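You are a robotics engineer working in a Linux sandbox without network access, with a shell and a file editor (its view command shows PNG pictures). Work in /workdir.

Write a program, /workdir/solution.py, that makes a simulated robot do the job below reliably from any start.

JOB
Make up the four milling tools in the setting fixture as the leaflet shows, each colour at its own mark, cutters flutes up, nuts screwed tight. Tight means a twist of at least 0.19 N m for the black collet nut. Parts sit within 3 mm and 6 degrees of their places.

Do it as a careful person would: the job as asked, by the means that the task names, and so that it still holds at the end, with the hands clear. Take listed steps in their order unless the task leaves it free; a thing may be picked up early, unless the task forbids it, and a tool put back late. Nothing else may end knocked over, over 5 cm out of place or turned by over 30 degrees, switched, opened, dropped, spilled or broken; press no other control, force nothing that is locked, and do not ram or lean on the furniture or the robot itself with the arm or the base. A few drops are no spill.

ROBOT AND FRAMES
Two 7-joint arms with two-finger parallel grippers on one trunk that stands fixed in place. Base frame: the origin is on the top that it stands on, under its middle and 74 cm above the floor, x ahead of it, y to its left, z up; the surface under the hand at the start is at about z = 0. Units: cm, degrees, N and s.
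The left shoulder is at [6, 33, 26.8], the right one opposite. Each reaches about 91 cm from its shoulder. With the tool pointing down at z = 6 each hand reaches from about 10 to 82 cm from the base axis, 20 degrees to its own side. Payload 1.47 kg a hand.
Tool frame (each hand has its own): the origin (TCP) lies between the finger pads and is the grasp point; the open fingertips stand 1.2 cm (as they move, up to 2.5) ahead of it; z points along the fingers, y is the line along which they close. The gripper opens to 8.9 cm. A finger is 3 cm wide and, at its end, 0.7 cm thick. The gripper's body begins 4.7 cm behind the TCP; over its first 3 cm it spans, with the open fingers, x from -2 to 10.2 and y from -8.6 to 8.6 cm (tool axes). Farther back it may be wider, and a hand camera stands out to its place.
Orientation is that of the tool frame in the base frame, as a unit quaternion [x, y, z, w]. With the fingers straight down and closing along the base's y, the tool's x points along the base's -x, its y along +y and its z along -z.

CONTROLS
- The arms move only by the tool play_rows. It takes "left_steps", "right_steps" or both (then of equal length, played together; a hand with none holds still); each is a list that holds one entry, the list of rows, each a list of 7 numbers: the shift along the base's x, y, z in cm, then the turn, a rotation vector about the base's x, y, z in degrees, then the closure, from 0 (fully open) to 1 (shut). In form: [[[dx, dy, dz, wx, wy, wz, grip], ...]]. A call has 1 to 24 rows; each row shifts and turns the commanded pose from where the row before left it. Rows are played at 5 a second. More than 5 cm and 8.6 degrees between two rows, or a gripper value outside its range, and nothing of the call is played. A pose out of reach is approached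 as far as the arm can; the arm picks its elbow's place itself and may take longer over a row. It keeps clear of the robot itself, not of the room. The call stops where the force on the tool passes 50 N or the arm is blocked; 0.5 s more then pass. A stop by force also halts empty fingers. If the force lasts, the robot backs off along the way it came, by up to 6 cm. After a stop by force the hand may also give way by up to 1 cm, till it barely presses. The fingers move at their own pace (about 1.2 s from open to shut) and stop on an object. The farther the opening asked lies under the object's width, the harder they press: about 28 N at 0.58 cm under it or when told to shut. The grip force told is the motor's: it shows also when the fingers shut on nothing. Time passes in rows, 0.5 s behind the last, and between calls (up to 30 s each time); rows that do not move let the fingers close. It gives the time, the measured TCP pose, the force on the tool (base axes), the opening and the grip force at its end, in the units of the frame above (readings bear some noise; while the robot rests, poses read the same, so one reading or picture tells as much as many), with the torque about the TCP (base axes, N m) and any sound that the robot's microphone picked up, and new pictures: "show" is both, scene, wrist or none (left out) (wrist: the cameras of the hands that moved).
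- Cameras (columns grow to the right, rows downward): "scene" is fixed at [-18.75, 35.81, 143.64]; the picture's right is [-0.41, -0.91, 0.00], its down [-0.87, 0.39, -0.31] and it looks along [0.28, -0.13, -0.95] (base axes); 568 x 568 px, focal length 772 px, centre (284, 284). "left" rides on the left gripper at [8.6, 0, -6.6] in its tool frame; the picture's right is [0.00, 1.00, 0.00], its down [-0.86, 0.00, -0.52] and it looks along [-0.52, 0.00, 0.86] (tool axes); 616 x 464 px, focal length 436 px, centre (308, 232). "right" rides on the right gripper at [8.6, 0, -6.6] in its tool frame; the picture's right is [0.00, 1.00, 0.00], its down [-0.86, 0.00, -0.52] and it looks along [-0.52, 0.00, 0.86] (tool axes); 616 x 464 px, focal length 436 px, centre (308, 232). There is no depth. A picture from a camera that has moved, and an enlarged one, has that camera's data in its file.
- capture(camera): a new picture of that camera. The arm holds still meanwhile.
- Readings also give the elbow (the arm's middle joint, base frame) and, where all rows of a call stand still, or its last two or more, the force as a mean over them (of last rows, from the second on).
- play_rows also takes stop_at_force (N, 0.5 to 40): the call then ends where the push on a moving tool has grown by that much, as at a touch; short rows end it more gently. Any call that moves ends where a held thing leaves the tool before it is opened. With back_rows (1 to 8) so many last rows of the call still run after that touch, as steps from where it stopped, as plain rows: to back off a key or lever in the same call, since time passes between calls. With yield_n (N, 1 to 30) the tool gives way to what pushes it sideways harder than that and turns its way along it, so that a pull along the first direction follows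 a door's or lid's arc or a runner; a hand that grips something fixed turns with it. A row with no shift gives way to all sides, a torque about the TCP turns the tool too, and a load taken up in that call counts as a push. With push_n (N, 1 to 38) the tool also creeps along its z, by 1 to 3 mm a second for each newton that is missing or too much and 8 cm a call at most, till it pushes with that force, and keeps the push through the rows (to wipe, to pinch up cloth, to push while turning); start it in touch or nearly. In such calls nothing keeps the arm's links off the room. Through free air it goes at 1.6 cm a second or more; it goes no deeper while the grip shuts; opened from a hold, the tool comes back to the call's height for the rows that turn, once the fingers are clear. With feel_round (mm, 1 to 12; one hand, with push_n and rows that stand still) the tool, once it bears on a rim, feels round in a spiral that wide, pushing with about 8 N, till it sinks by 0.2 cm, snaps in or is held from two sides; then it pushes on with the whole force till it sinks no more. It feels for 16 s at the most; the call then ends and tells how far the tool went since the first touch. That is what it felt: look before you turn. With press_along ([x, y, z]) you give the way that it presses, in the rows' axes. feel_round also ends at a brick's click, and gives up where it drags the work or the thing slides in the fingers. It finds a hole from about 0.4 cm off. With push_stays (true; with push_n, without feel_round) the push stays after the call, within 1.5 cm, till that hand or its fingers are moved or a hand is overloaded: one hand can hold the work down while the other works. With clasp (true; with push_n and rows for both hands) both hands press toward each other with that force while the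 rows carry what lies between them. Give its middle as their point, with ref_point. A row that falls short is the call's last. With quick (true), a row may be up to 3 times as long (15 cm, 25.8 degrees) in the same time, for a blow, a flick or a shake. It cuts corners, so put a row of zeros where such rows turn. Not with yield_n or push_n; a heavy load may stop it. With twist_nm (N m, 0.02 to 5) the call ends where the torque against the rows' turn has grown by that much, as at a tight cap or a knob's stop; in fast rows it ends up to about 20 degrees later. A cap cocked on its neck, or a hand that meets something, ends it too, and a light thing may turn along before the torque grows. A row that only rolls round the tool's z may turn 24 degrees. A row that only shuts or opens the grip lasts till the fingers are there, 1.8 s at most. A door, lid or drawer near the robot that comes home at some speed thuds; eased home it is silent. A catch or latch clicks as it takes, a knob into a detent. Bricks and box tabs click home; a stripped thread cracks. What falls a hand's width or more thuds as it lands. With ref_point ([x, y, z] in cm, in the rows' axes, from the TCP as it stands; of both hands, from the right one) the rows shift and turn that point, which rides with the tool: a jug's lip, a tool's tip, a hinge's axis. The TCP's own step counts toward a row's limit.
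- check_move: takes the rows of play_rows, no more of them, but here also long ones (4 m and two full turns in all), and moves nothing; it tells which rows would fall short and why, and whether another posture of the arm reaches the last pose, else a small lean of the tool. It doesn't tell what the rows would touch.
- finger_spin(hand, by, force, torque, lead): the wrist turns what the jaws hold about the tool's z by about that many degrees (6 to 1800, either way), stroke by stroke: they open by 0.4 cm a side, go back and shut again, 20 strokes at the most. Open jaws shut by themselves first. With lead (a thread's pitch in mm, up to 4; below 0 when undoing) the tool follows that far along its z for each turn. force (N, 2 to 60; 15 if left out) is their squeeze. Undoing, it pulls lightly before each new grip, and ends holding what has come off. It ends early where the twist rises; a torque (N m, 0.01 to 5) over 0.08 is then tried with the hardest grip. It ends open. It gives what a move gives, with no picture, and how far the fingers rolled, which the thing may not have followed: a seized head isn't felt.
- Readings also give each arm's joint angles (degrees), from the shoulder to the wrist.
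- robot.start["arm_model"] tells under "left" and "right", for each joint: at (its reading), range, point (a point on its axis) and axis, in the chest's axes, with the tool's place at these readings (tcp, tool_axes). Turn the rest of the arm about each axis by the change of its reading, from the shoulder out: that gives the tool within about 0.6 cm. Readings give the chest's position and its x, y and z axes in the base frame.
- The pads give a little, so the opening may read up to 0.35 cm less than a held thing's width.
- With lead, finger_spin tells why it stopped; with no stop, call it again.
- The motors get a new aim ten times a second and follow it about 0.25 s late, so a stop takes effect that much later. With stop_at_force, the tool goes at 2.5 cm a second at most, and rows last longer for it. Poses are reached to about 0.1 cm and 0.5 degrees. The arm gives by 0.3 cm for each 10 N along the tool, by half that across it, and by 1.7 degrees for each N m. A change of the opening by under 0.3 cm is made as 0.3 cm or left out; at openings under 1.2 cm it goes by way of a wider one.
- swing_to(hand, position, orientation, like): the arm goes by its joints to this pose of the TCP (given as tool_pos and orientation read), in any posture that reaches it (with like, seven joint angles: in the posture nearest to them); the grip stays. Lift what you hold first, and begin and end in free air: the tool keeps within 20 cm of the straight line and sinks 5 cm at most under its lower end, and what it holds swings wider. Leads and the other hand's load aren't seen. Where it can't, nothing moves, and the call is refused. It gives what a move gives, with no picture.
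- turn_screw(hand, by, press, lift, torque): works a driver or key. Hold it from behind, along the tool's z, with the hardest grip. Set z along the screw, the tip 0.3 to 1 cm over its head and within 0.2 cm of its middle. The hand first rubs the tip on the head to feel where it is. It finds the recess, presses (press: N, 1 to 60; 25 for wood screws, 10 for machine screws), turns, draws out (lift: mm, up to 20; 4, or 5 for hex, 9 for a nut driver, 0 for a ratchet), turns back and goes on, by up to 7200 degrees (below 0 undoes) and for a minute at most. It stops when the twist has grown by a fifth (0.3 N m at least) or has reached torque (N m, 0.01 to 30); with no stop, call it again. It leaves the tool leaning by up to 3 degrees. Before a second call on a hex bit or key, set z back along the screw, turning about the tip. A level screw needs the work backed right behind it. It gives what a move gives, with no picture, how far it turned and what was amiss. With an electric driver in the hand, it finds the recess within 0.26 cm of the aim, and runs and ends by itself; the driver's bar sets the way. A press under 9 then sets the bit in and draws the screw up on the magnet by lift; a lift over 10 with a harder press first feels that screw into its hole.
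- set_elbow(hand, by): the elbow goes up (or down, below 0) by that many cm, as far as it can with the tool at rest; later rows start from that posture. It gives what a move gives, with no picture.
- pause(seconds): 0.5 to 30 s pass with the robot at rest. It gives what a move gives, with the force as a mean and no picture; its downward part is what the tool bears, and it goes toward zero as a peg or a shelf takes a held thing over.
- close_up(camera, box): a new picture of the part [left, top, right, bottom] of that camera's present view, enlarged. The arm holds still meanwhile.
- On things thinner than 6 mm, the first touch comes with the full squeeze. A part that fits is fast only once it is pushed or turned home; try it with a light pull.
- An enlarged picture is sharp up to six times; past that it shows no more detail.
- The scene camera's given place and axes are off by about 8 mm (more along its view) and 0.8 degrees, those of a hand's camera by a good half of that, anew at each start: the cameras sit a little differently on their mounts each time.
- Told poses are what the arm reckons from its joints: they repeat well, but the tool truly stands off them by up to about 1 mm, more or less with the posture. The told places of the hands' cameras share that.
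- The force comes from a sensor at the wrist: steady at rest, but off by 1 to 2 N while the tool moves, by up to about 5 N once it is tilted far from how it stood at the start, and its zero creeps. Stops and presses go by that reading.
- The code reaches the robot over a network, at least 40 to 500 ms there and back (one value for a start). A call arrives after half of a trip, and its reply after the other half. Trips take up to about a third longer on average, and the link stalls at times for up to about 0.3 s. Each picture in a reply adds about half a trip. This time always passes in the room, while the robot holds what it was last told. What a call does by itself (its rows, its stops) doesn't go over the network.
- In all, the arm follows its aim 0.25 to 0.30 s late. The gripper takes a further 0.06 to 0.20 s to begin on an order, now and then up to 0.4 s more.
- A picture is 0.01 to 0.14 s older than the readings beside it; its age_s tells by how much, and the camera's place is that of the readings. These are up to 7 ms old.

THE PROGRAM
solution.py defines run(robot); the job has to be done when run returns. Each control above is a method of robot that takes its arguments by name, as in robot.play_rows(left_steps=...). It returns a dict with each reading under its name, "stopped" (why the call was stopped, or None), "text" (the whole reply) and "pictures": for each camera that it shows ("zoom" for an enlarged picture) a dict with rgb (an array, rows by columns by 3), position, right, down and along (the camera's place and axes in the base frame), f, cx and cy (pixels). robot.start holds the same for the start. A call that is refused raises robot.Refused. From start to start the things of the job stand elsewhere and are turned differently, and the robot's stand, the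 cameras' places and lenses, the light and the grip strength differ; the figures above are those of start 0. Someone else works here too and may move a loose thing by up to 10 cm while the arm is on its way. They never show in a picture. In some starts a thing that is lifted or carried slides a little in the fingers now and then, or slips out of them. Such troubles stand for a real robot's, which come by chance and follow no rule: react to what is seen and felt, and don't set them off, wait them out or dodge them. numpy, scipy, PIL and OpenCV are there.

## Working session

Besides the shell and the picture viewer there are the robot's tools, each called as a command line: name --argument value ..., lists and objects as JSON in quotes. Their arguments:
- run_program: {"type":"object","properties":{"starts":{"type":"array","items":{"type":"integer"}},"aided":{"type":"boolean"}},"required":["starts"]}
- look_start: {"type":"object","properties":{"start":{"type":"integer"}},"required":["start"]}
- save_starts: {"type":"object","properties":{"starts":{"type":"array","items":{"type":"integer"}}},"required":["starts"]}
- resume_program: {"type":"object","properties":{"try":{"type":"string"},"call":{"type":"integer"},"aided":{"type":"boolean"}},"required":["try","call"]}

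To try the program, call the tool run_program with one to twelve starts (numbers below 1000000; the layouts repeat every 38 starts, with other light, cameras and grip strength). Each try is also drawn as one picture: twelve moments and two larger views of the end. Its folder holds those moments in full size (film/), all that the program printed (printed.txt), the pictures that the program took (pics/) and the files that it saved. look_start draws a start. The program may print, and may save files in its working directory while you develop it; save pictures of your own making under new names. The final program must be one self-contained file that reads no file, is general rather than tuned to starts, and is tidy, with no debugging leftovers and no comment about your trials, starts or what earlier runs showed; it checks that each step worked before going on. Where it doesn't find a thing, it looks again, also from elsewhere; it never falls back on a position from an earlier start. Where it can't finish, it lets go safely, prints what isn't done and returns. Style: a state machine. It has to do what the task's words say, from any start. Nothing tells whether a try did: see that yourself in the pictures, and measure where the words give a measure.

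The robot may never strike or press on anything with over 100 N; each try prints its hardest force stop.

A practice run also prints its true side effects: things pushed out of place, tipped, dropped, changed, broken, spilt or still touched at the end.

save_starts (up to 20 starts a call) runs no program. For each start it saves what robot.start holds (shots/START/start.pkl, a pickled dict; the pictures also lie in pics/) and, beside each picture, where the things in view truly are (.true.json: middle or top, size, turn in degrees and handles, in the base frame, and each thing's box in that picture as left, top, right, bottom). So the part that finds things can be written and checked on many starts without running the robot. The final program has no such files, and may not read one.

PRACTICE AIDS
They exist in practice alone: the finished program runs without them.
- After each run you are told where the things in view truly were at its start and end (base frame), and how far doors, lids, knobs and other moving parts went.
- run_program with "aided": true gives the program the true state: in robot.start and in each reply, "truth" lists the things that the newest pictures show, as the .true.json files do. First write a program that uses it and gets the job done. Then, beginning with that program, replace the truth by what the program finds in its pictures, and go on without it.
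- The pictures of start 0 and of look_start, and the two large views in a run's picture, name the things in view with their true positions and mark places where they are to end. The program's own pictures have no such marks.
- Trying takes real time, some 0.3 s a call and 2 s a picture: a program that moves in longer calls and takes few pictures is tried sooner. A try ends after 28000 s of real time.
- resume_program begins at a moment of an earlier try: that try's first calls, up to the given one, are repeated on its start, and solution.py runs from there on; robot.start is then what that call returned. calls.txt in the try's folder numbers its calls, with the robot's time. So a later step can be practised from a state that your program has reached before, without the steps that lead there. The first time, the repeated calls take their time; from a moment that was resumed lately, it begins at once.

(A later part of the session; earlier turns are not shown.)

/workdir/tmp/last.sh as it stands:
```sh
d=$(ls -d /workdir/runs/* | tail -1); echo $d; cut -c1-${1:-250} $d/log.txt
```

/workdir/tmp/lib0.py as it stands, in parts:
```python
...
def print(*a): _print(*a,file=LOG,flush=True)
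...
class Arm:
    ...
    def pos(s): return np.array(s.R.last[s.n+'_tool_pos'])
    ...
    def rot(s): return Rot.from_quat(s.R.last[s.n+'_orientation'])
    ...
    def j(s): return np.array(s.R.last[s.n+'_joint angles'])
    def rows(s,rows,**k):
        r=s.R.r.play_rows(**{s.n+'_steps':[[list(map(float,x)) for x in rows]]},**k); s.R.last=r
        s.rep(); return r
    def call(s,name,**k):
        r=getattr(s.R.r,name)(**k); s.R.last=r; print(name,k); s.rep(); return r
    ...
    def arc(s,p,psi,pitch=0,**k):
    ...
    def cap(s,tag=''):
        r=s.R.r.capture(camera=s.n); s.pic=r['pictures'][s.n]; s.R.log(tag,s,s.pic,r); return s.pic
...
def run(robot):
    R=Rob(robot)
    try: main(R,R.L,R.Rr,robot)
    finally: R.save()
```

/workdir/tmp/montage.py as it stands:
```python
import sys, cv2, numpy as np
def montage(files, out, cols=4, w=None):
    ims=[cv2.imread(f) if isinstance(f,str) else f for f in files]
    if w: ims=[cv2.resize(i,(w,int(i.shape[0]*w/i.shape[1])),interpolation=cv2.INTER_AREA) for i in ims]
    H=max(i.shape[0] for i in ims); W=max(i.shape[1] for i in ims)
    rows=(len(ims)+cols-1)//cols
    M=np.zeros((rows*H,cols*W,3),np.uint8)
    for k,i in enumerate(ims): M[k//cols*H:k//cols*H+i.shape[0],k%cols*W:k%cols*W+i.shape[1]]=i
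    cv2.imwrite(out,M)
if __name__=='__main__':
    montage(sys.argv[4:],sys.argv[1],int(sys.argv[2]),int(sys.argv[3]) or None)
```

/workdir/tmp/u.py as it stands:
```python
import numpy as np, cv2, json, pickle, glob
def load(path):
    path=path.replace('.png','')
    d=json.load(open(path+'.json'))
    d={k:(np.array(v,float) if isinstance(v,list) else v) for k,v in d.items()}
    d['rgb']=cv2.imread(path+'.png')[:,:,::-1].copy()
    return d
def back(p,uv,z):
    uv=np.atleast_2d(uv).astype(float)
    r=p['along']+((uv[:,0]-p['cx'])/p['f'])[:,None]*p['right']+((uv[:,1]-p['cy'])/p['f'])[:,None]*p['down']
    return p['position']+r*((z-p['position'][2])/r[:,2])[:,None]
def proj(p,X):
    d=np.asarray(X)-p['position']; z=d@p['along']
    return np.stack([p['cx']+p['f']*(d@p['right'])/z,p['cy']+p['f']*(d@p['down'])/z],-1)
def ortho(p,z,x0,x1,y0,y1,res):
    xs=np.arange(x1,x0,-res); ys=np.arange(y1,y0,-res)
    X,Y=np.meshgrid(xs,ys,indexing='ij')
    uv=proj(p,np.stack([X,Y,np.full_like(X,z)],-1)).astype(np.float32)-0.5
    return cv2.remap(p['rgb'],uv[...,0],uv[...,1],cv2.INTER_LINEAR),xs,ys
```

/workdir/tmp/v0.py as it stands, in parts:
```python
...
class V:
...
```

resume_program --try "007_start38" --call 73 --aided true

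```text
start 38: the program ran to its end; ended at 160 s after 35 calls; force stops 0; side effects: none; picture: runs/009_start38/film.png
truly, at the start (base frame, cm): red tool holder middle [30.1, 55.5, 6.8], turned -43.0 degrees; red collet middle [33.1, -22.3, 2.3], turned -92.0 degrees; red milling cutter middle [44.6, -30.8, 4.8], turned -76.0 degrees; yellow tool holder middle [21.7, 52.2, 6.8], turned -108.0 degrees; yellow collet middle [32.8, -33.1, 2.3], turned -92.0 degrees; yellow milling cutter middle [42.0, -20.3, 4.8], turned -76.0 degrees; green tool holder middle [33.4, 47.1, 6.8], turned 2.0 degrees; green collet middle [33.3, -16.9, 2.3], turned -92.0 degrees; green milling cutter middle [43.3, -25.5, 4.8], turned -76.0 degrees; blue tool holder middle [25.0, 43.8, 6.8], turned -58.0 degrees; blue collet middle [33.0, -27.7, 2.3], turned -92.0 degrees; blue milling cutter middle [40.7, -15.1, 4.8], turned -76.0 degrees; black collet nut middle [17.3, -1.0, 1.3], turned 100.0 degrees; black collet nut middle [14.1, -10.2, 1.3], turned 103.0 degrees; black collet nut middle [22.0, -14.3, 1.3], turned 121.0 degrees; holder stand middle [27.5, 49.7, 3.9], turned -68.0 degrees
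truly, at the end (base frame, cm): red tool holder middle [30.1, 55.5, 6.8], turned -43.0 degrees; red collet middle [33.1, -22.3, 2.3], turned -92.0 degrees; red milling cutter middle [44.6, -30.8, 4.8], turned -76.0 degrees; yellow tool holder middle [21.7, 52.2, 6.8], turned -108.0 degrees; yellow collet middle [32.8, -33.1, 2.3], turned -92.0 degrees; yellow milling cutter middle [42.0, -20.3, 4.8], turned -76.0 degrees; green tool holder middle [29.0, 10.5, 6.8], turned -91.0 degrees; green collet middle [29.0, 10.5, 12.3], turned -1.0 degrees; green milling cutter middle [29.0, 10.4, 14.6], turned 1.0 degrees; blue tool holder middle [25.0, 43.8, 6.8], turned -58.0 degrees; blue collet middle [33.0, -27.7, 2.3], turned -92.0 degrees; blue milling cutter middle [40.7, -15.0, 4.8], turned -76.0 degrees; black collet nut middle [17.3, -1.0, 1.3], turned 100.0 degrees; black collet nut middle [14.1, -10.2, 1.3], turned 103.0 degrees; black collet nut middle [29.0, 10.5, 13.0], turned -150.0 degrees; leaflet middle [52.8, 22.7, 13.3], turned -99.0 degrees
```

```bash
cd /workdir; sh tmp/last.sh 300
```

```text
/workdir/runs/009_start38
  r 106.2 29.04,10.47,15.09 psi-90 F -1.8,3,1.7 T 0.02,-0.03,0.03 w 4.19 21.8  
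     [ 40.7   9.7  22.1 119.3  -4.4  51.5 155.6] [20.0, -360.0] 4.666326284408569
   TRUTH black collet nut [29.0, 10.5, 13.4] 61.0 0 [12.1, 14.7]
  r 108.4 29.04,10.47,15.07 psi-91 F -0.5,0,0.1 T 0,-0.06,0 w 5.05 0.0  
  r 111.6 29.03,10.33,14.91 psi-150 F -0.2,0,0.1 T 0,-0.03,0 w 5.05 0.1  
     [   8.8   15.7   56.   119.2  -16.2   52.7 -136.4] [320.0, -70.0] 11.112305641174316
  r 113.4 28.97,10.4,14.94 psi-150 F -0.6,2.5,0.2 T 0.05,0,-0.01 w 4.19 21.5  
  r 117.1 29.03,10.38,14.79 psi-90 F -1.3,3.7,1.8 T -0.04,0.02,0.04 w 4.19 21.8  
     [ 42.3   9.8  20.4 119.5  -4.   51.1 155.4] [20.0, -360.0] 21.66009211540222
   TRUTH black collet nut [29.0, 10.5, 13.3] 120.0 0 [12.0, 14.6]
  r 118.6 29.06,10.32,14.67 psi-90 F -0.3,-0.3,-0.1 T 0.04,-0.05,-0.01 w 5.05 0.1  
  r 121.8 29.09,10.4,14.77 psi-150 F -0.2,0.2,0.4 T 0.01,-0.04,-0.01 w 5.05 0.1  
     [  12.4   14.9   52.2  119.2  -14.9   52.3 -137.4] [320.0, -70.0] 27.23705005645752
  r 123.8 29,10.4,14.68 psi-150 F -0.9,2.7,0 T 0.06,-0.03,0 w 4.19 22.1  
  r 127.5 29.03,10.42,14.54 psi-90 F -1.5,3.2,1.4 T 0.03,0.03,0.02 w 4.19 21.2  
     [ 44.3  10.   18.3 119.6  -3.6  50.7 154.9] [20.0, -360.0] 37.84364128112793
   TRUTH black collet nut [29.0, 10.4, 13.2] 180.0 0 [11.8, 14.5]
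  r 128.8 29.06,10.32,14.43 psi-90 F -0.7,0,-0.2 T 0,-0.1,-0.01 w 5.05 0.0  
  r 132.1 29.03,10.31,14.38 psi-150 F -0.4,0.4,0 T -0.05,-0.05,-0.01 w 5.05 0.0  
     [  14.2   14.4   50.   119.8  -13.9   51.4 -138. ] [320.0, -70.0] 44.29076933860779
  r 133.8 29,10.4,14.44 psi-150 F -1,2.9,0.2 T 0.01,-0.1,-0.02 w 4.19 21.7  
  r 136.9 29.06,10.44,14.32 psi-30 F -2,3,1.9 T -0.03,0,0.04 w 4.19 21.4  
     [ 40.8  10.8  22.1 119.3  -5.3  51.1  96.3] [80.0, -310.0] 53.48057794570923
   TRUTH black collet nut [29.0, 10.5, 13.1] -61.0 0 [11.7, 14.4]
  r 138.3 29.12,10.33,14.21 psi-30 F -0.3,-0.3,0.2 T 0.04,-0.03,0 w 5.05 0.0  
  r 141.0 29.12,10.36,14.17 psi-150 F -0.2,0.1,-0.2 T -0.01,-0.04,-0.01 w 5.05 0.0  
     [  15.5   14.6   48.7  119.6  -13.8   51.4 -138.3] [320.0, -70.0] 58.74097275733948
  r 142.8 28.97,10.42,14.29 psi-150 F -3.2,0.3,2.3 T -0.02,-0.05,-0.04 w 4.19 21.9  
  r 144.0 28.97,10.43,14.29 psi-160 F -3.4,0.9,2.7 T -0.03,-0.04,0.03 w 4.19 21.7  
  r 145.3 28.96,10.44,14.29 psi-170 F -3.1,0.4,2.2 T 0.05,-0.01,0.03 w 4.19 21.1  
  r 146.6 28.96,10.45,14.28 psi180 F -2.9,1.2,1.6 T -0.05,-0.02,0.03 w 4.19 21.4  
  r 147.9 28.96,10.46,14.28 psi170 F -2.9,0.9,2.1 T 0.01,0.02,0.03 w 4.19 21.7  
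  r 149.2 28.96,10.46,14.28 psi160 F -1.6,2.1,1.9 T 0.02,-0.03,0.04 w 4.19 21.5  
  r 150.4 28.97,10.46,14.28 psi150 F -1.2,2.2,2.2 T -0.01,0.02,0.03 w 4.19 21.7  
  r 151.7 28.97,10.46,14.27 psi140 F -0.9,2.3,1.8 T -0.01,0.02,0.15 w 4.19 21.6  
  r 153.0 28.98,10.45,14.27 psi130 F -0.9,4.7,0.2 T 0.09,-0.02,0.24 w 4.19 22.2  
  r 154.2 29.08,10.33,14.25 psi120 F -0.4,1,0.5 T 0.07,-0.02,0.07 w 4.15 21.0  
  r 155.5 29.05,10.34,14.24 psi111 F -0.7,-1.7,1.4 T -0.08,-0.07,0.3 w 4.03 19.1  
  r 156.8 29.03,10.34,14.25 psi101 F -0.6,0.3,0.3 T 0,-0.04,0.44 w 4.12 19.6  
   TRUTH black collet nut [29.0, 10.5, 13.0] -150.0 0 [11.7, 14.3]
   TRUTH green tool holder [29.0, 10.5, 6.8] -91.0 0 [0.8, 12.8]
   TRUTH green collet [29.0, 10.5, 12.3] -1.0 0 [10.6, 14.0]
   TRUTH green milling cutter [29.0, 10.4, 14.6] 1.0 0 [10.6, 18.6]
  r 158.2 29.06,10.32,14.24 psi100 F -0.4,-0.1,0.1 T 0.03,-0.05,0 w 4.96 0.1  
  r 159.5 29,10.32,24.92 psi100 F -0.4,-0.2,-0.4 T 0.02,-0.05,-0.02 w 4.96 0.2  
   TRUTH black collet nut [29.0, 10.5, 13.0] -150.0 0 [11.7, 14.3]
   TRUTH green tool holder [29.0, 10.5, 6.8] -91.0 0 [0.8, 12.8]
   TRUTH green collet [29.0, 10.5, 12.3] -1.0 0 [10.6, 14.0]
   TRUTH green milling cutter [29.0, 10.4, 14.6] 1.0 0 [10.6, 18.6]
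```

```bash
cd /workdir/tmp; python3 - <<'E'
from u import *
from montage import montage
np.set_printoptions(suppress=True,linewidth=170,precision=2)
S={}; crops=[]
for s in list(range(39))+[48]:
    d=pickle.load(open(f'../shots/{s}/start.pkl','rb'))
    for c in('left','right','scene'):
        p=d['pictures'][c]; im=cv2.blur(p['rgb'],(2,2))
        for t in json.load(open(f'../shots/{s}/pics/000_{c}.true.json'))['things']:
            if 'box' not in t or c=='scene': continue
            b=t['box']; X=np.array(t['centre']); to=p['position']-X; to[2]=0; to/=np.linalg.norm(to)
            if min(b[:2])<5 or b[2]>610: continue
            def at(P):
                u,v=proj(p,P); return im[int(np.clip(v,0,463)),int(np.clip(u,0,615))].astype(float)
            n=t['name']
            if n.endswith('collet'):
                S.setdefault(n,[]).append(at(X+[0,0,1.7]+to*.9)); S.setdefault('wood',[]).append(at(X+[0,0,-.5]+to*2))
            elif n.endswith('holder'): S.setdefault(n,[]).append(at(X+[0,0,3.6]+to*1.8)); S.setdefault('wood2',[]).append(at(X+[0,0,1]+to*3.3))
            elif n.endswith('cutter'): S.setdefault(n,[]).append(at(X+[0,0,.65]+to*t['size'][0]/2))
            if n=='yellow milling cutter' or n=='yellow tool holder':
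                u,v=proj(p,X+[0,0,3 if 'hold' in n else 0]).astype(int); crops.append(cv2.resize(cv2.getRectSubPix(p['rgb'],(100,100),(int(u),int(v)))[...,::-1],None,fx=1.6,fy=1.6))
for k,v in sorted(S.items()):
    h=cv2.cvtColor(np.array(v,np.float32)[None]/255,cv2.COLOR_RGB2HSV)[0]; h[:,0]=(h[:,0]+60)%360-60
    print(k,len(v),'H',np.percentile(h[:,0],[5,25,50,75,95]).round(),'S',np.percentile(h[:,1],[5,50,95]),'V',np.percentile(h[:,2],[5,50,95]))
montage(crops[:44],'m.jpg',11)
near=[]
for s in range(38):
    for t in json.load(open(f'../shots/{s}/pics/000_scene.true.json'))['things']:
        c=np.array(t['centre'][:2]); a,b=sorted([np.hypot(*(c-[6,33])),np.hypot(*(c-[6,-33]))])
        if a<15: near.append((round(a,1),round(b),s,t['name'].split()[-1]))
        if t['name']=='leaflet': print(s,t['centre'],t['yaw'],end='; ')
print(); print(' '.join('%s/%s/%s/%s'%n for n in sorted(near)))
E
```

```text
blue milling cutter 28 H [ -6.  20.  33. 226. 250.] S [0.09 0.35 0.56] V [0.18 0.27 0.48]
blue tool holder 13 H [156. 219. 223. 224. 226.] S [0.05 0.42 0.68] V [0.25 0.42 0.57]
green collet 8 H [ 94. 126. 128. 130. 134.] S [0.37 0.54 0.6 ] V [0.21 0.38 0.52]
green milling cutter 6 H [32. 33. 37. 50. 89.] S [0.44 0.5  0.56] V [0.25 0.36 0.66]
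green tool holder 27 H [ 36. 101. 118. 129. 141.] S [0.18 0.49 0.58] V [0.17 0.32 0.5 ]
red collet 3 H [ 2.  3.  3.  7. 11.] S [0.72 0.75 0.79] V [0.32 0.58 0.75]
red milling cutter 1 H [29. 29. 29. 29. 29.] S [0.4 0.4 0.4] V [0.34 0.34 0.34]
red tool holder 22 H [ 1.  3.  4.  7. 24.] S [0.13 0.7  0.8 ] V [0.3  0.48 0.71]
wood 11 H [30. 31. 32. 33. 34.] S [0.43 0.49 0.54] V [0.37 0.48 0.58]
wood2 73 H [31. 32. 33. 35. 39.] S [0.38 0.47 0.54] V [0.37 0.56 0.7 ]
yellow milling cutter 13 H [31. 32. 33. 38. 41.] S [0.41 0.55 0.89] V [0.33 0.42 0.66]
yellow tool holder 11 H [38. 40. 44. 45. 53.] S [0.13 0.55 0.86] V [0.44 0.65 0.9 ]
3 [58.6, 3.5, 13.3] -91.0; 5 [50.8, 15.8, 13.3] -82.0; 7 [55.2, -4.3, 13.3] -83.0; 8 [59.6, -2.9, 13.3] -89.0; 14 [49.9, 12.4, 13.3] -88.0; 15 [51.7, 17.6, 13.3] -80.0; 18 [59.2, 4.4, 13.3] -87.0; 19 [52.9, 22.6, 13.3] -88.0; 21 [53.8, 10.0, 13.3] -95.0; 23 [57.3, 23.3, 13.3] -91.0; 29 [50.0, 7.3, 13.3] -94.0; 34 [49.1, 18.9, 13.3] -77.0; 
9.9/65/11/nut 10.0/59/28/nut 10.6/58/32/nut 11.2/72/7/nut 11.3/74/37/nut 11.5/66/27/nut 11.6/72/18/nut 11.6/76/16/nut 11.8/55/25/nut 11.8/63/0/nut 12.1/54/35/nut 12.1/64/3/nut 12.1/67/6/nut 12.1/69/31/nut 12.2/61/12/nut 12.3/61/16/nut 12.3/61/17/nut 12.4/66/20/nut 12.5/64/10/cutter 12.7/60/34/nut 12.8/73/11/nut 13.0/62/26/nut 13.1/56/22/nut 13.1/73/8/nut 13.3/57/9/nut 13.5/57/2/nut 13.6/63/21/nut 13.6/68/22/nut 13.7/54/12/nut 13.8/59/6/nut 13.9/64/24/nut 13.9/70/10/cutter 13.9/73/5/nut 14.0/60/29/nut 14.0/70/3/holder 14.1/54/4/nut 14.2/53/5/nut 14.2/68/5/holder 14.3/68/1/nut 14.3/72/3/nut 14.5/53/18/nut 14.5/80/31/nut 14.6/64/13/nut 14.7/54/36/nut 14.7/69/18/holder 14.9/53/26/nut 14.9/55/27/nut 14.9/64/15/nut
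```

View /workdir/tmp/m.jpg

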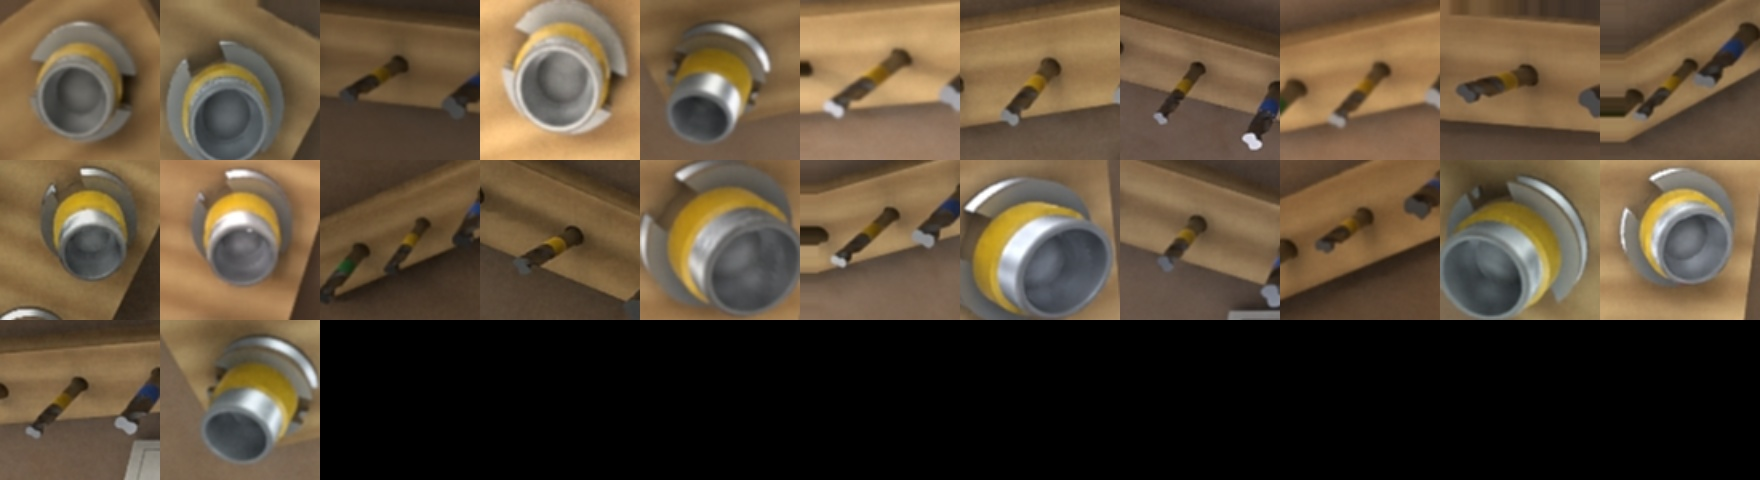

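```bash
cd /workdir/tmp; cat > prof.py <<'E'
from v0 import *
D=pickle.load(open(glob.glob('../runs/007*')[0]+'/data.pkl','rb'))
S=[V(d) for d in D if d['tag']=='sidez']
HOLDER=[(0,.4),(.25,.62),(.75,.62),(1.0,.45),(1.8,.45),(1.8,.8),(2.15,.8),(2.15,.9),(7,1.58),(7,2.5),(7.4,2.5),(7.7,2.2),(8.0,2.5),(8.4,2.5),(8.4,1.8),(10.25,1.8),(10.4,1.6),(11.9,1.6),(12,1.5),(12,1.35)]
COLLET=[(0,.85),(2.3,1.24),(3.25,1.25),(3.4,1.08),(3.4,.62)]
CUT=[(0,.5),(3.8,.5),(5.1,.5),(8,.5)]
NUT=[(0,2.1),(2.3,2.1),(2.6,1.8),(2.6,.93)]
def draw(v,items,sh):
    im=cv2.resize(v.rgb[...,::-1],None,fx=2,fy=2,interpolation=cv2.INTER_CUBIC); im=(255*(im/255)**.75).astype(np.uint8)
    for P,c in items:
        for z,r in P:
            a=np.radians(np.arange(-90,91,10)+107.6)
            for q in (v.proj(np.c_[c[0]+r*np.cos(a),c[1]+r*np.sin(a),c[2]+z+0*a])+sh)*2-.5: cv2.circle(im,tuple(np.round(q*8).astype(int)),8,(0,0,255),-1,cv2.LINE_AA,3)
    return im[:,350:800]
print(S[3].proj([29,10.45,14.0]))
sh=np.array([150+108.5,232.5])-S[3].proj([29,10.45,14.0])
from montage import montage
montage([draw(S[0],[(HOLDER,[28.9,10.5,10.2])],sh)[:850],draw(S[2],[(HOLDER[9:],[29,10.5,.8]),(COLLET,[29.1,10.3,13.6])],sh)[150:1000],draw(S[4],[(COLLET[1:],[29,10.45,10.6]),(CUT,[29.2,10.4,14.5])],sh)[150:1000],draw(S[6],[(NUT,[29,10.35,20.0]),(CUT[1:],[29.05,10.4,10.6])],sh)[:850]],'m.jpg',4)
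E
python3 prof.py
```

```text
[285.93210039 283.2080568 ]
```

View /workdir/tmp/m.jpg

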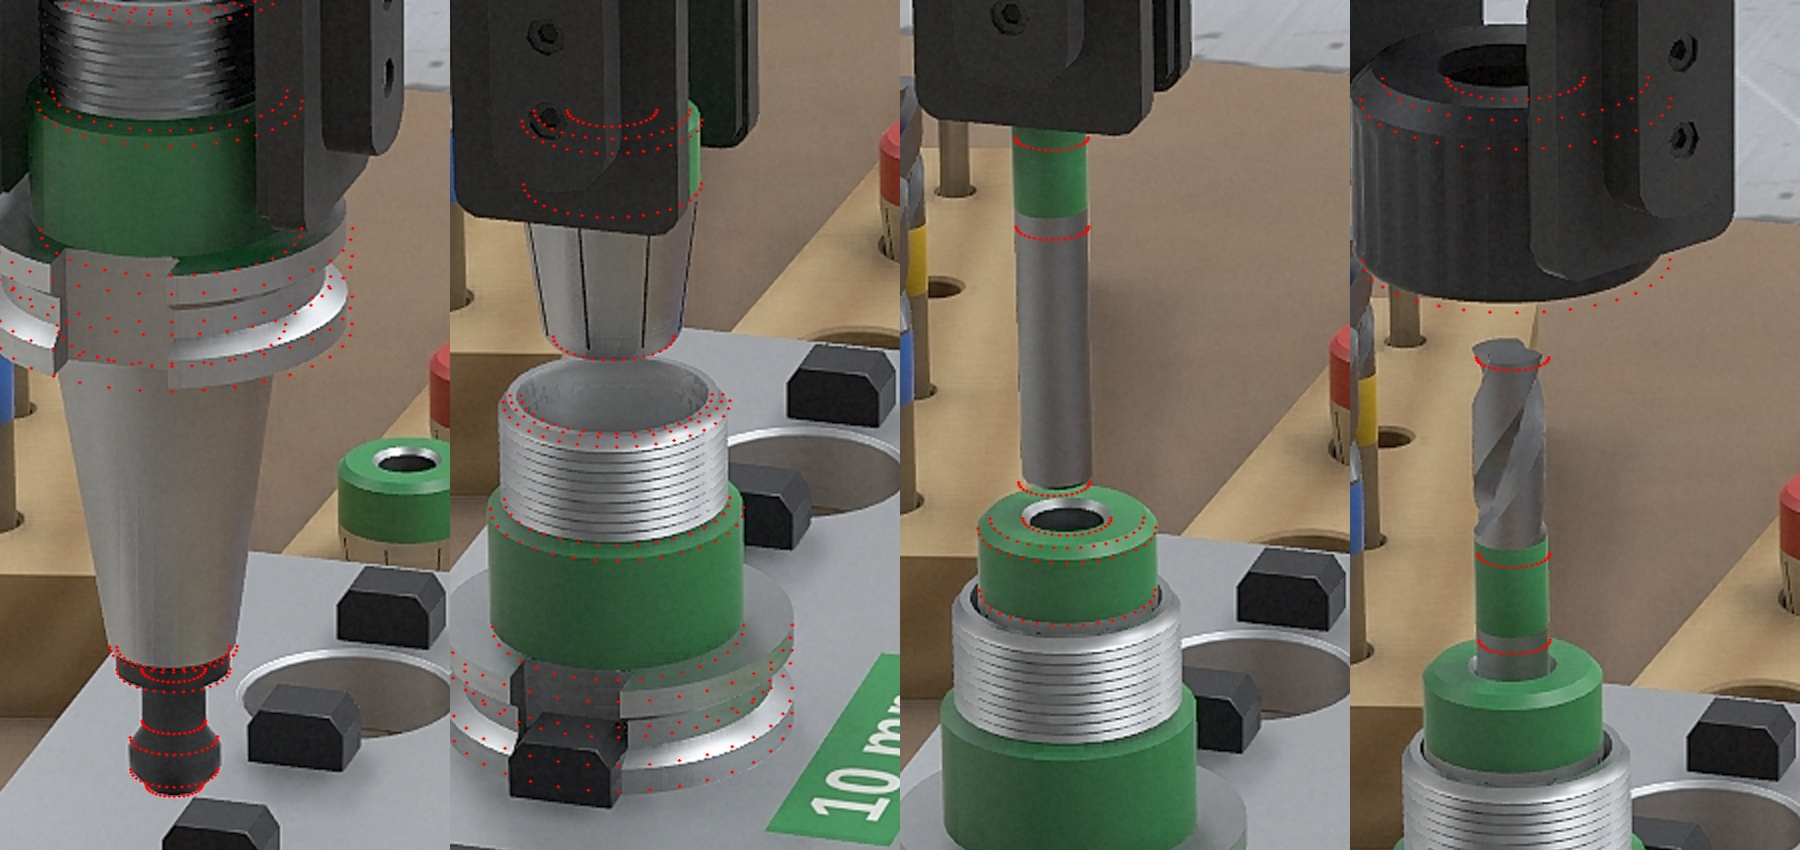

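```bash
cd /workdir; df -h . | tail -1; mkdir -p src; cat > src/10_head.py <<'E'
"""Makes up four milling tools in the setting fixture, in the leaflet's order:
holders, collets, cutters, nuts.

Every part is a body of revolution that is found by fitting its outline to the
pictures of the hand cameras; those are first calibrated on the fixture.
Units are cm, degrees, N and N m; poses are in the base frame unless noted.
"""
from dataclasses import dataclass, replace
from enum import Enum, auto
from functools import cached_property
from itertools import combinations, product

import cv2
import numpy as np
from scipy.optimize import least_squares
from scipy.spatial.transform import Rotation

UP = np.array([0.0, 0.0, 1.0])


class Trouble(Exception):
    """A step did not work as it should."""


class PartLost(Trouble):
    """The part is not where it was believed to be."""


# ---------------------------------------------------------------- geometry

def wrap(angle, period=360.0):
    return (angle + period / 2) % period - period / 2


def unit(v):
    return v / np.maximum(np.linalg.norm(v, axis=-1, keepdims=True), 1e-9)


def heading(v):
    return np.degrees(np.arctan2(v[1], v[0]))


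def direction(angle):
    a = np.radians(angle)
    return np.stack([np.cos(a), np.sin(a), np.zeros_like(a)], axis=-1)


def angle_between(a, b):
    return np.degrees(np.arctan2(np.linalg.norm(np.cross(a, b)), a @ b))


def flat_distance(a, b):
    return np.hypot(a[0] - b[0], a[1] - b[1])


def turn(vector):
    """The matrix of a rotation vector."""
    return cv2.Rodrigues(np.radians(np.asarray(vector, float)))[0]


def turn_vector(matrix):
    return Rotation.from_matrix(matrix).as_rotvec(degrees=True)


def turn_onto(a, b):
    """The least rotation that takes direction a to direction b."""
    return turn(unit(np.cross(a, b)) * angle_between(a, b))


def tool_axes(yaw, pitch=0.0):
    """Fingers down with the camera's side toward yaw; pitch swings the fingertips to that side."""
    return turn([0, 0, yaw]) @ np.diag([1.0, -1.0, -1.0]) @ turn([0, pitch, 0])


def yaw_and_pitch(axes):
    yaw = heading(axes[:, 1]) + 90
    fingers = tool_axes(yaw).T @ axes[:, 2]
    return wrap(yaw), np.degrees(np.arctan2(fingers[0], fingers[2]))


def box_points(xs, ys, zs, spacing=np.inf):
    """A grid of points that fills a box; by default only its corners."""
    ticks = [np.linspace(a, b, 2 + int(abs(b - a) / spacing)) for a, b in (xs, ys, zs)]
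    return np.array(list(product(*ticks)))


# ---------------------------------------------------------------- the hand

FULL_OPENING = 8.9
CAMERA_PLACE = np.array([8.63, 0.0, -6.63])
CAMERA_AXES = turn([0, -31.15, 0]) @ turn([0, 0, 90])
WRIST_BACK, WRIST_ASIDE = 24.7, 7.6
WRIST_NEAREST, WRIST_FARTHEST = 15.5, 63.3


def fingertip_lead(opening):
    """How far the fingertips stand ahead of the TCP."""
    return np.interp(opening, [0, 2.5, 4.2, 6.0, 7.5, FULL_OPENING], [2.5, 2.5, 2.4, 2.15, 1.75, 1.2])


def finger_boxes(opening):
    """Pad, finger and links of both fingers as (x, y, z) ranges in the tool frame."""
    half, tip = opening / 2, fingertip_lead(opening)
    return [((-1.5, 1.5), (side * half, side * (half + thick)), (top, tip - short))
            for side in (-1, 1) for thick, short, top in ((0.7, 0.0, -3.0), (1.4, 1.2, -3.0), (2.8, 3.6, -4.7))]


def hand_points(opening):
    """Points that outline fingers, gripper body, camera and wrist, in the tool frame."""
    knuckle = min(8.6, opening / 2 + 5.2)
    boxes = [box_points(*box, spacing=2.0) for box in finger_boxes(opening)]
    boxes += [box_points((-2, 2), (-knuckle, knuckle), (-7.7, -4.7), 3.1),
              box_points((3, 10.2), (-2.3, 2.3), (-7.7, -4.7), 3.1),
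              box_points((7, 11.8), (-2.3, 2.3), (-10, -7.7)),
              box_points((-3.8, 3.8), (-5.2, 5.2), (-14, -8), 5.0),
              box_points((-4, 4), (-4, 4), (-28, -19), 7.0)]
    return np.vstack(boxes)
E
cat > tmp/dev.py <<'E'


# ---------------------------------------------------------------- DEV HARNESS
import pickle as _pickle, time as _time, builtins as _b, traceback as _tb
_LOG=open('log.txt','w')
def print(*a):
    _b.print(*a,file=_LOG,flush=True)
class _Spy:
    def __init__(s,r):
        s._r=r; s.Refused=r.Refused; s.start=r.start; s.calls=[]; s.truth={}; s._keep('start',{},r.start)
    def _keep(s,name,k,r):
        q=dict(r)
        q['pictures']={c:dict(p,rgb=cv2.imencode('.png',p['rgb'],[cv2.IMWRITE_PNG_COMPRESSION,1])[1]) for c,p in r.get('pictures',{}).items()}
        s.calls.append((name,k,q))
        if r.get('pictures'): s.truth=r.get('truth')
    def __getattr__(s,name):
        def f(**k):
            try: r=getattr(s._r,name)(**k)
            except s.Refused as e:
                s.calls.append((name,k,{'refused':str(e)})); print('  #%d REFUSED'%(len(s.calls)-1),name,e); raise
            s._keep(name,k,r); n=len(s.calls)-1
            g=lambda v:','.join('%g'%x for x in v)
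            h=k.get('hand') or ('left' if 'left_steps' in k else 'right')
            if 'time_s' in r:
                ex=[l[:160] for l in r['text'].split('\n') if not l.startswith(('left_','right_','chest','time_s')) and 'allow' not in l and 'so far' not in l]
                print('  #%d'%n,name if name!='play_rows' else len(k[h+'_steps'][0]),h[0],r['time_s'],g(r[h+'_tool_pos']),'yp %.1f,%.1f'%yaw_and_pitch(Rotation.from_quat(r[h+'_orientation']).as_matrix()),'F',g(r[h+'_force']),'Tz',r[h+'_ft_torque'][2],'w',r[h+'_width'],r[h+'_gripper_force'],'j',g(np.round(r[h+'_joint angles'])),*ex)
            else: print('  #%d'%n,name,k.get('camera',''),r['text'][:200] if name=='check_move' else '')
            return r
        return f
_run=run
def run(robot):
    spy=_Spy(robot); t0=_time.time(); c0=_time.process_time()
    globals()['_SPY']=spy
    try: _run(spy)
    except BaseException:
        print(_tb.format_exc()); raise
    finally:
        _pickle.dump(spy.calls,open('calls.pkl','wb')); print('REAL %.0f CPU %.0f'%(_time.time()-t0,_time.process_time()-c0))
        for l in [l for l in open('log.txt') if not l.startswith(' ')][-6:]: _b.print(l[:160],end='')
E
cat src/10_head.py > solution.py; sed -e '/^LOG=/d;/^_print=/d;/^def print/d' -e 's/^        s.rep(); return r/        return r/' -e 's/finally: R.save()/finally: pass/' tmp/lib0.py >> solution.py; cat >> solution.py <<'E'
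def main(R,L,Rr,robot):
    for A in (L,Rr): A.z(38)
    for A in sorted((L,Rr),key=lambda A:-A.sg*A.pos[1]):
        A.arc([40,45*A.sg,38],90 if A.sg*A.j[6]>0 else -90,5)
    for A in (L,Rr):
        s=A.sg
        for p,psi,pi in [([40,45*s,38],90*s,5),([42,45*s,38],0,12),([42,18*s,38],0,12),([40,22*s,38],-90*s,5)]:
            A.arc(p,psi,pi); A.cap()
        A.arc([36,62*s,36],45*s)
    if abs(robot.start['left_tool_pos'][0]-34.73)<.01:
        A=Rr; A.arc([35,-10,30],0)
        for d in (0,0,.03,.03,.03,-.03,-.03,-.03,.1,-.1,0):
            A.rows([[d,d,0,0,0,0,0]])
        for d in (.2,.2,-.2,-.2):
            A.rows([[0,0,0,d,0,0,0]])
        for i in range(4): A.rows([[0,0,-.25,0,0,0,0]]*2)
        A.call('swing_to',hand='right',position=[35,-10,30],orientation=list(A.rot.as_quat()),like=[38,-20,0,125,0,80,38])
        A.rows([[0,0,0,0,0,0,0]])
E
cat tmp/dev.py >> solution.py
```

```text
/dev/vda        252G  1.6G   80G   2% /
```

run_program --starts '[0,10,30,25]' --aided true

```text
start 0: the program ran to its end; ended at 63 s after 44 calls; force stops 0; side effects: none; picture: runs/010_start0/film.png
truly, at the start (base frame, cm): red tool holder middle [30.1, 55.5, 6.8], turned -43.0 degrees; red collet middle [33.1, -22.3, 2.3], turned -92.0 degrees; red milling cutter middle [44.6, -30.8, 4.8], turned -76.0 degrees; yellow tool holder middle [21.7, 52.2, 6.8], turned -108.0 degrees; yellow collet middle [32.8, -33.1, 2.3], turned -92.0 degrees; yellow milling cutter middle [42.0, -20.3, 4.8], turned -76.0 degrees; green tool holder middle [33.4, 47.1, 6.8], turned 2.0 degrees; green collet middle [33.3, -16.9, 2.3], turned -92.0 degrees; green milling cutter middle [43.3, -25.5, 4.8], turned -76.0 degrees; blue tool holder middle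 [25.0, 43.8, 6.8], turned -58.0 degrees; blue collet middle [32.9, -27.7, 2.3], turned -92.0 degrees; blue milling cutter middle [40.7, -15.1, 4.8], turned -76.0 degrees; black collet nut middle [17.3, -1.0, 1.3], turned 100.0 degrees; black collet nut middle [14.1, -10.2, 1.3], turned 103.0 degrees; black collet nut middle [22.0, -14.3, 1.3], turned 121.0 degrees; black collet nut middle [17.0, -28.8, 1.3], turned 58.0 degrees
truly, at the end (base frame, cm): red tool holder middle [30.1, 55.5, 6.8], turned -43.0 degrees; red collet middle [33.1, -22.3, 2.3], turned -92.0 degrees; red milling cutter middle [44.6, -30.8, 4.8], turned -76.0 degrees; yellow tool holder middle [21.7, 52.2, 6.8], turned -108.0 degrees; yellow collet middle [32.8, -33.1, 2.3], turned -92.0 degrees; yellow milling cutter middle [42.0, -20.3, 4.8], turned -76.0 degrees; green tool holder middle [33.4, 47.1, 6.8], turned 2.0 degrees; green collet middle [33.3, -16.9, 2.3], turned -92.0 degrees; green milling cutter middle [43.3, -25.5, 4.8], turned -76.0 degrees; blue tool holder middle [25.0, 43.8, 6.8], turned -58.0 degrees; blue collet middle [32.9, -27.7, 2.3], turned -92.0 degrees; blue milling cutter middle [40.7, -15.1, 4.8], turned -76.0 degrees; black collet nut middle [17.3, -1.0, 1.3], turned 100.0 degrees; black collet nut middle [14.1, -10.2, 1.3], turned 103.0 degrees; black collet nut middle [22.0, -14.3, 1.3], turned 121.0 degrees; black collet nut middle [17.0, -28.8, 1.3], turned 58.0 degrees
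swing_to {'hand': 'right', 'position': [35, -10, 30], 'orientation': [np.float64(0.9999880002159958), np.float64(0.003999952000863983), np.float64(-0.0019999760REAL 54 CPU 0

start 10: the program ran to its end; ended at 44 s after 22 calls; force stops 0; side effects: none; picture: runs/010_start10/film.png
truly, at the start (base frame, cm): red tool holder middle [37.2, -41.8, 6.8], turned 130.0 degrees; red collet middle [33.4, 37.7, 2.3], turned 95.0 degrees; red milling cutter middle [22.7, 45.7, 4.8], turned 74.0 degrees; yellow tool holder middle [45.9, -39.5, 6.8], turned 65.0 degrees; yellow collet middle [32.6, 48.4, 2.3], turned 95.0 degrees; yellow milling cutter middle [19.7, 35.3, 4.8], turned 74.0 degrees; green tool holder middle [34.9, -33.1, 6.8], turned 175.0 degrees; green collet middle [33.8, 32.3, 2.3], turned 95.0 degrees; green milling cutter middle [21.2, 40.5, 4.8], turned 74.0 degrees; blue tool holder middle [43.6, -30.8, 6.8], turned 115.0 degrees; blue collet middle [33.0, 43.1, 2.3], turned 95.0 degrees; blue milling cutter middle [18.2, 30.1, 4.8], turned 74.0 degrees; black collet nut middle [50.1, 12.4, 1.3], turned -115.0 degrees; black collet nut middle [48.1, 21.6, 1.3], turned -72.0 degrees; black collet nut middle [43.3, 28.0, 1.3], turned -89.0 degrees; black collet nut middle [49.9, 43.6, 1.3], turned -91.0 degrees
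truly, at the end (base frame, cm): red tool holder middle [37.2, -41.8, 6.8], turned 130.0 degrees; red collet middle [33.4, 37.7, 2.3], turned 95.0 degrees; red milling cutter middle [22.7, 45.7, 4.8], turned 74.0 degrees; yellow tool holder middle [45.9, -39.5, 6.8], turned 65.0 degrees; yellow collet middle [32.6, 48.4, 2.3], turned 95.0 degrees; yellow milling cutter middle [19.7, 35.3, 4.8], turned 74.0 degrees; green tool holder middle [34.9, -33.1, 6.8], turned 175.0 degrees; green collet middle [33.8, 32.3, 2.3], turned 95.0 degrees; green milling cutter middle [21.2, 40.5, 4.8], turned 74.0 degrees; blue tool holder middle [43.6, -30.8, 6.8], turned 115.0 degrees; blue collet middle [33.0, 43.1, 2.3], turned 95.0 degrees; blue milling cutter middle [18.2, 30.1, 4.8], turned 74.0 degrees; black collet nut middle [50.1, 12.4, 1.3], turned -115.0 degrees; black collet nut middle [48.1, 21.6, 1.3], turned -72.0 degrees; black collet nut middle [43.3, 28.0, 1.3], turned -89.0 degrees; black collet nut middle [49.9, 43.6, 1.3], turned -91.0 degrees
REAL 39 CPU 0

start 30: the program ran to its end; ended at 41 s after 22 calls; force stops 0; side effects: none; picture: runs/010_start30/film.png
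truly, at the start (base frame, cm): red tool holder middle [38.6, 26.9, 6.8], turned -65.0 degrees; red collet middle [30.7, -47.6, 2.3], turned -83.0 degrees; red milling cutter middle [43.4, -60.9, 4.8], turned -105.0 degrees; yellow tool holder middle [29.6, 27.0, 6.8], turned -130.0 degrees; yellow collet middle [32.0, -58.3, 2.3], turned -83.0 degrees; yellow milling cutter middle [46.2, -50.4, 4.8], turned -105.0 degrees; green tool holder middle [38.5, 17.9, 6.8], turned -20.0 degrees; green collet middle [30.0, -42.2, 2.3], turned -83.0 degrees; green milling cutter middle [44.8, -55.7, 4.8], turned -105.0 degrees; blue tool holder middle [29.5, 18.0, 6.8], turned -80.0 degrees; blue collet middle [31.3, -52.9, 2.3], turned -83.0 degrees; blue milling cutter middle [47.7, -45.2, 4.8], turned -105.0 degrees; black collet nut middle [18.3, -41.6, 1.3], turned 86.0 degrees; black collet nut middle [14.3, -50.1, 1.3], turned 104.0 degrees; black collet nut middle [21.8, -54.9, 1.3], turned 65.0 degrees; holder stand middle [34.1, 22.4, 3.9], turned -90.0 degrees
truly, at the end (base frame, cm): red tool holder middle [38.6, 26.9, 6.8], turned -65.0 degrees; red collet middle [30.7, -47.6, 2.3], turned -83.0 degrees; red milling cutter middle [43.4, -60.9, 4.8], turned -105.0 degrees; yellow tool holder middle [29.6, 27.0, 6.8], turned -130.0 degrees; yellow collet middle [32.0, -58.3, 2.3], turned -83.0 degrees; yellow milling cutter middle [46.2, -50.4, 4.8], turned -105.0 degrees; green tool holder middle [38.5, 17.9, 6.8], turned -20.0 degrees; green collet middle [30.0, -42.2, 2.3], turned -83.0 degrees; green milling cutter middle [44.8, -55.7, 4.8], turned -105.0 degrees; blue tool holder middle [29.5, 18.0, 6.8], turned -80.0 degrees; blue collet middle [31.3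, -52.9, 2.3], turned -83.0 degrees; blue milling cutter middle [47.7, -45.2, 4.8], turned -105.0 degrees; black collet nut middle [18.3, -41.6, 1.3], turned 86.0 degrees; black collet nut middle [11.1, -43.0, 1.3], turned 110.0 degrees; black collet nut middle [14.3, -50.1, 1.3], turned 104.0 degrees; black collet nut middle [21.8, -54.9, 1.3], turned 65.0 degrees
REAL 37 CPU 0

start 25: the program ran to its end; ended at 38 s after 22 calls; force stops 0; side effects: none; picture: runs/010_start25/film.png
truly, at the start (base frame, cm): red tool holder middle [38.7, 56.8, 6.8], turned -83.0 degrees; red collet middle [26.2, -17.5, 2.3], turned -88.0 degrees; red milling cutter middle [40.2, -18.4, 4.8], turned -70.0 degrees; yellow tool holder middle [30.1, 59.7, 6.8], turned -148.0 degrees; yellow collet middle [26.6, -28.3, 2.3], turned -88.0 degrees; yellow milling cutter middle [36.5, -8.3, 4.8], turned -70.0 degrees; green tool holder middle [35.9, 48.3, 6.8], turned -38.0 degrees; green collet middle [26.0, -12.1, 2.3], turned -88.0 degrees; green milling cutter middle [38.3, -13.4, 4.8], turned -70.0 degrees; blue tool holder middle [27.3, 51.1, 6.8], turned -98.0 degrees; blue collet middle [26.4, -22.9, 2.3], turned -88.0 degrees; blue milling cutter middle [34.6, -3.2, 4.8], turned -70.0 degrees; black collet nut middle [10.7, -5.3, 1.3], turned 106.0 degrees; black collet nut middle [8.8, -14.2, 1.3], turned 94.0 degrees; black collet nut middle [17.5, -19.1, 1.3], turned 117.0 degrees; black collet nut middle [10.0, -21.9, 1.3], turned 102.0 degrees
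truly, at the end (base frame, cm): red tool holder middle [38.7, 56.8, 6.8], turned -83.0 degrees; red collet middle [26.2, -17.5, 2.3], turned -88.0 degrees; red milling cutter middle [40.2, -18.4, 4.8], turned -70.0 degrees; yellow tool holder middle [30.1, 59.7, 6.8], turned -148.0 degrees; yellow collet middle [26.6, -28.3, 2.3], turned -88.0 degrees; yellow milling cutter middle [36.5, -8.3, 4.8], turned -70.0 degrees; green tool holder middle [35.9, 48.3, 6.8], turned -38.0 degrees; green collet middle [26.0, -12.1, 2.3], turned -88.0 degrees; green milling cutter middle [38.3, -13.4, 4.8], turned -70.0 degrees; blue tool holder middle [27.3, 51.1, 6.8], turned -98.0 degrees; blue collet middle [26.4, -22.9, 2.3], turned -88.0 degrees; blue milling cutter middle [34.6, -3.2, 4.8], turned -70.0 degrees; black collet nut middle [10.7, -5.3, 1.3], turned 106.0 degrees; black collet nut middle [8.8, -14.2, 1.3], turned 94.0 degrees; black collet nut middle [17.5, -19.1, 1.3], turned 117.0 degrees; black collet nut middle [10.0, -21.9, 1.3], turned 102.0 degrees
REAL 34 CPU 0
```

```bash
cd /workdir; tail -24 runs/010*/log.txt | cut -c1-130; grep -h -E "reach|stop" runs/01[0-3]*/log.txt | cut -c1-250
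```

```text
tail: option used in invalid context -- 2
```

```bash
cd /workdir; tail -n 24 runs/010_start0/log.txt | cut -c1-125 | sed 's/F.* j / j /'; cat > tmp/rl.py <<'E'
import pickle, glob, cv2, numpy as np
def calls(run):
    d=sorted(glob.glob('/workdir/runs/'+run))[-1]
    C=pickle.load(open(d+'/calls.pkl','rb'))
    return C
def dec(p): return dict(p,rgb=cv2.imdecode(p['rgb'],1)) if p['rgb'].ndim<3 else p
def shots(run):
    "yield (call no, arm, picture, last readings, truth)"
    last=None
    for n,(name,k,r) in enumerate(calls(run)):
        if 'time_s' in r: last=r
        for c,p in r.get('pictures',{}).items():
            if n: yield n,k.get('camera',c),dec(p),last,r.get('truth')
E
cd tmp; python3 -c "
from rl import *
from montage import montage
montage([p['rgb'][...,::-1] for r in ('010_start10','010_start30') for n,a,p,l,t in shots(r)],'m.jpg',4,460)"
```

```text
  #24 1 r 45.7 35.02,-10.08,30.05 yp 0.3,0.0  j 16,-23,19,126,7,76,31
  #25 1 r 46.5 35.02,-10.08,30.05 yp 0.3,0.0  j 16,-23,19,126,7,76,31
  #26 1 r 47.2 35.05,-9.97,30.04 yp 0.3,-0.0  j 16,-22,19,126,7,76,31
  #27 1 r 48.0 35.05,-9.98,30.05 yp 0.3,0.0  j 16,-22,19,126,7,76,31
  #28 1 r 48.8 35.05,-9.98,30.05 yp 0.3,0.0  j 16,-22,19,126,7,76,31
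  #29 1 r 49.6 35.05,-9.98,30.05 yp 0.3,0.0  j 16,-22,19,126,7,76,31
  #30 1 r 50.4 35.05,-9.98,30.05 yp 0.3,0.0  j 16,-22,19,126,7,76,31
  #31 1 r 51.2 35.05,-9.98,30.05 yp 0.3,0.0  j 16,-22,19,126,7,76,31
  #32 1 r 52.0 35.1,-9.89,30.03 yp 0.3,-0.0  j 16,-22,19,126,7,76,31
  #33 1 r 52.8 35.06,-10.01,30.03 yp 0.3,0.0  j 16,-22,19,126,7,76,31
  #34 1 r 53.6 35.06,-10,30.02 yp 0.3,0.0  j 16,-22,19,126,7,76,31
  #35 1 r 54.4 35.05,-10,30.02 yp 0.3,0.0  j 16,-22,19,126,7,76,31
  #36 1 r 55.3 35.07,-10.02,30.03 yp 0.2,-0.2  j 16,-23,19,126,8,76,31
  #37 1 r 56.1 35.05,-10.03,30.03 yp 0.5,-0.1  j 16,-23,19,126,8,76,31
  #38 1 r 56.9 35.05,-10.03,30.03 yp 0.5,-0.1  j 16,-23,19,126,8,76,31
  #39 2 r 57.9 35.06,-10.05,29.53 yp 0.5,-0.2  j 16,-22,19,127,8,75,31
  #40 2 r 58.9 35.03,-10.05,29.04 yp 0.5,-0.1  j 16,-22,19,128,8,74,31
  #41 2 r 59.8 35.07,-10.04,28.59 yp 0.5,-0.2  j 16,-22,19,128,8,73,31
  #42 2 r 60.8 35.05,-10.06,28.05 yp 0.5,-0.2  j 16,-22,19,129,8,72,31
  #43 swing_to r 62.1 35.01,-9.98,29.99 yp 0.5,-0.1  j 33,-21,4,126,2,75,36
swing_to {'hand': 'right', 'position': [35, -10, 30], 'orientation': [np.float64(0.9999880002159958), np.float64(0.0039999520
  r 62.1 35.01,-9.98,29.99 psi0 F 0.1,-0.2,0.1 T 0.02,0.01,0 w 8.88 0.1  
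  #44 1 r 62.9 34.99,-9.99,29.97 yp 0.5,-0.1  j 33,-21,4,126,2,75,36
REAL 54 CPU 0
```

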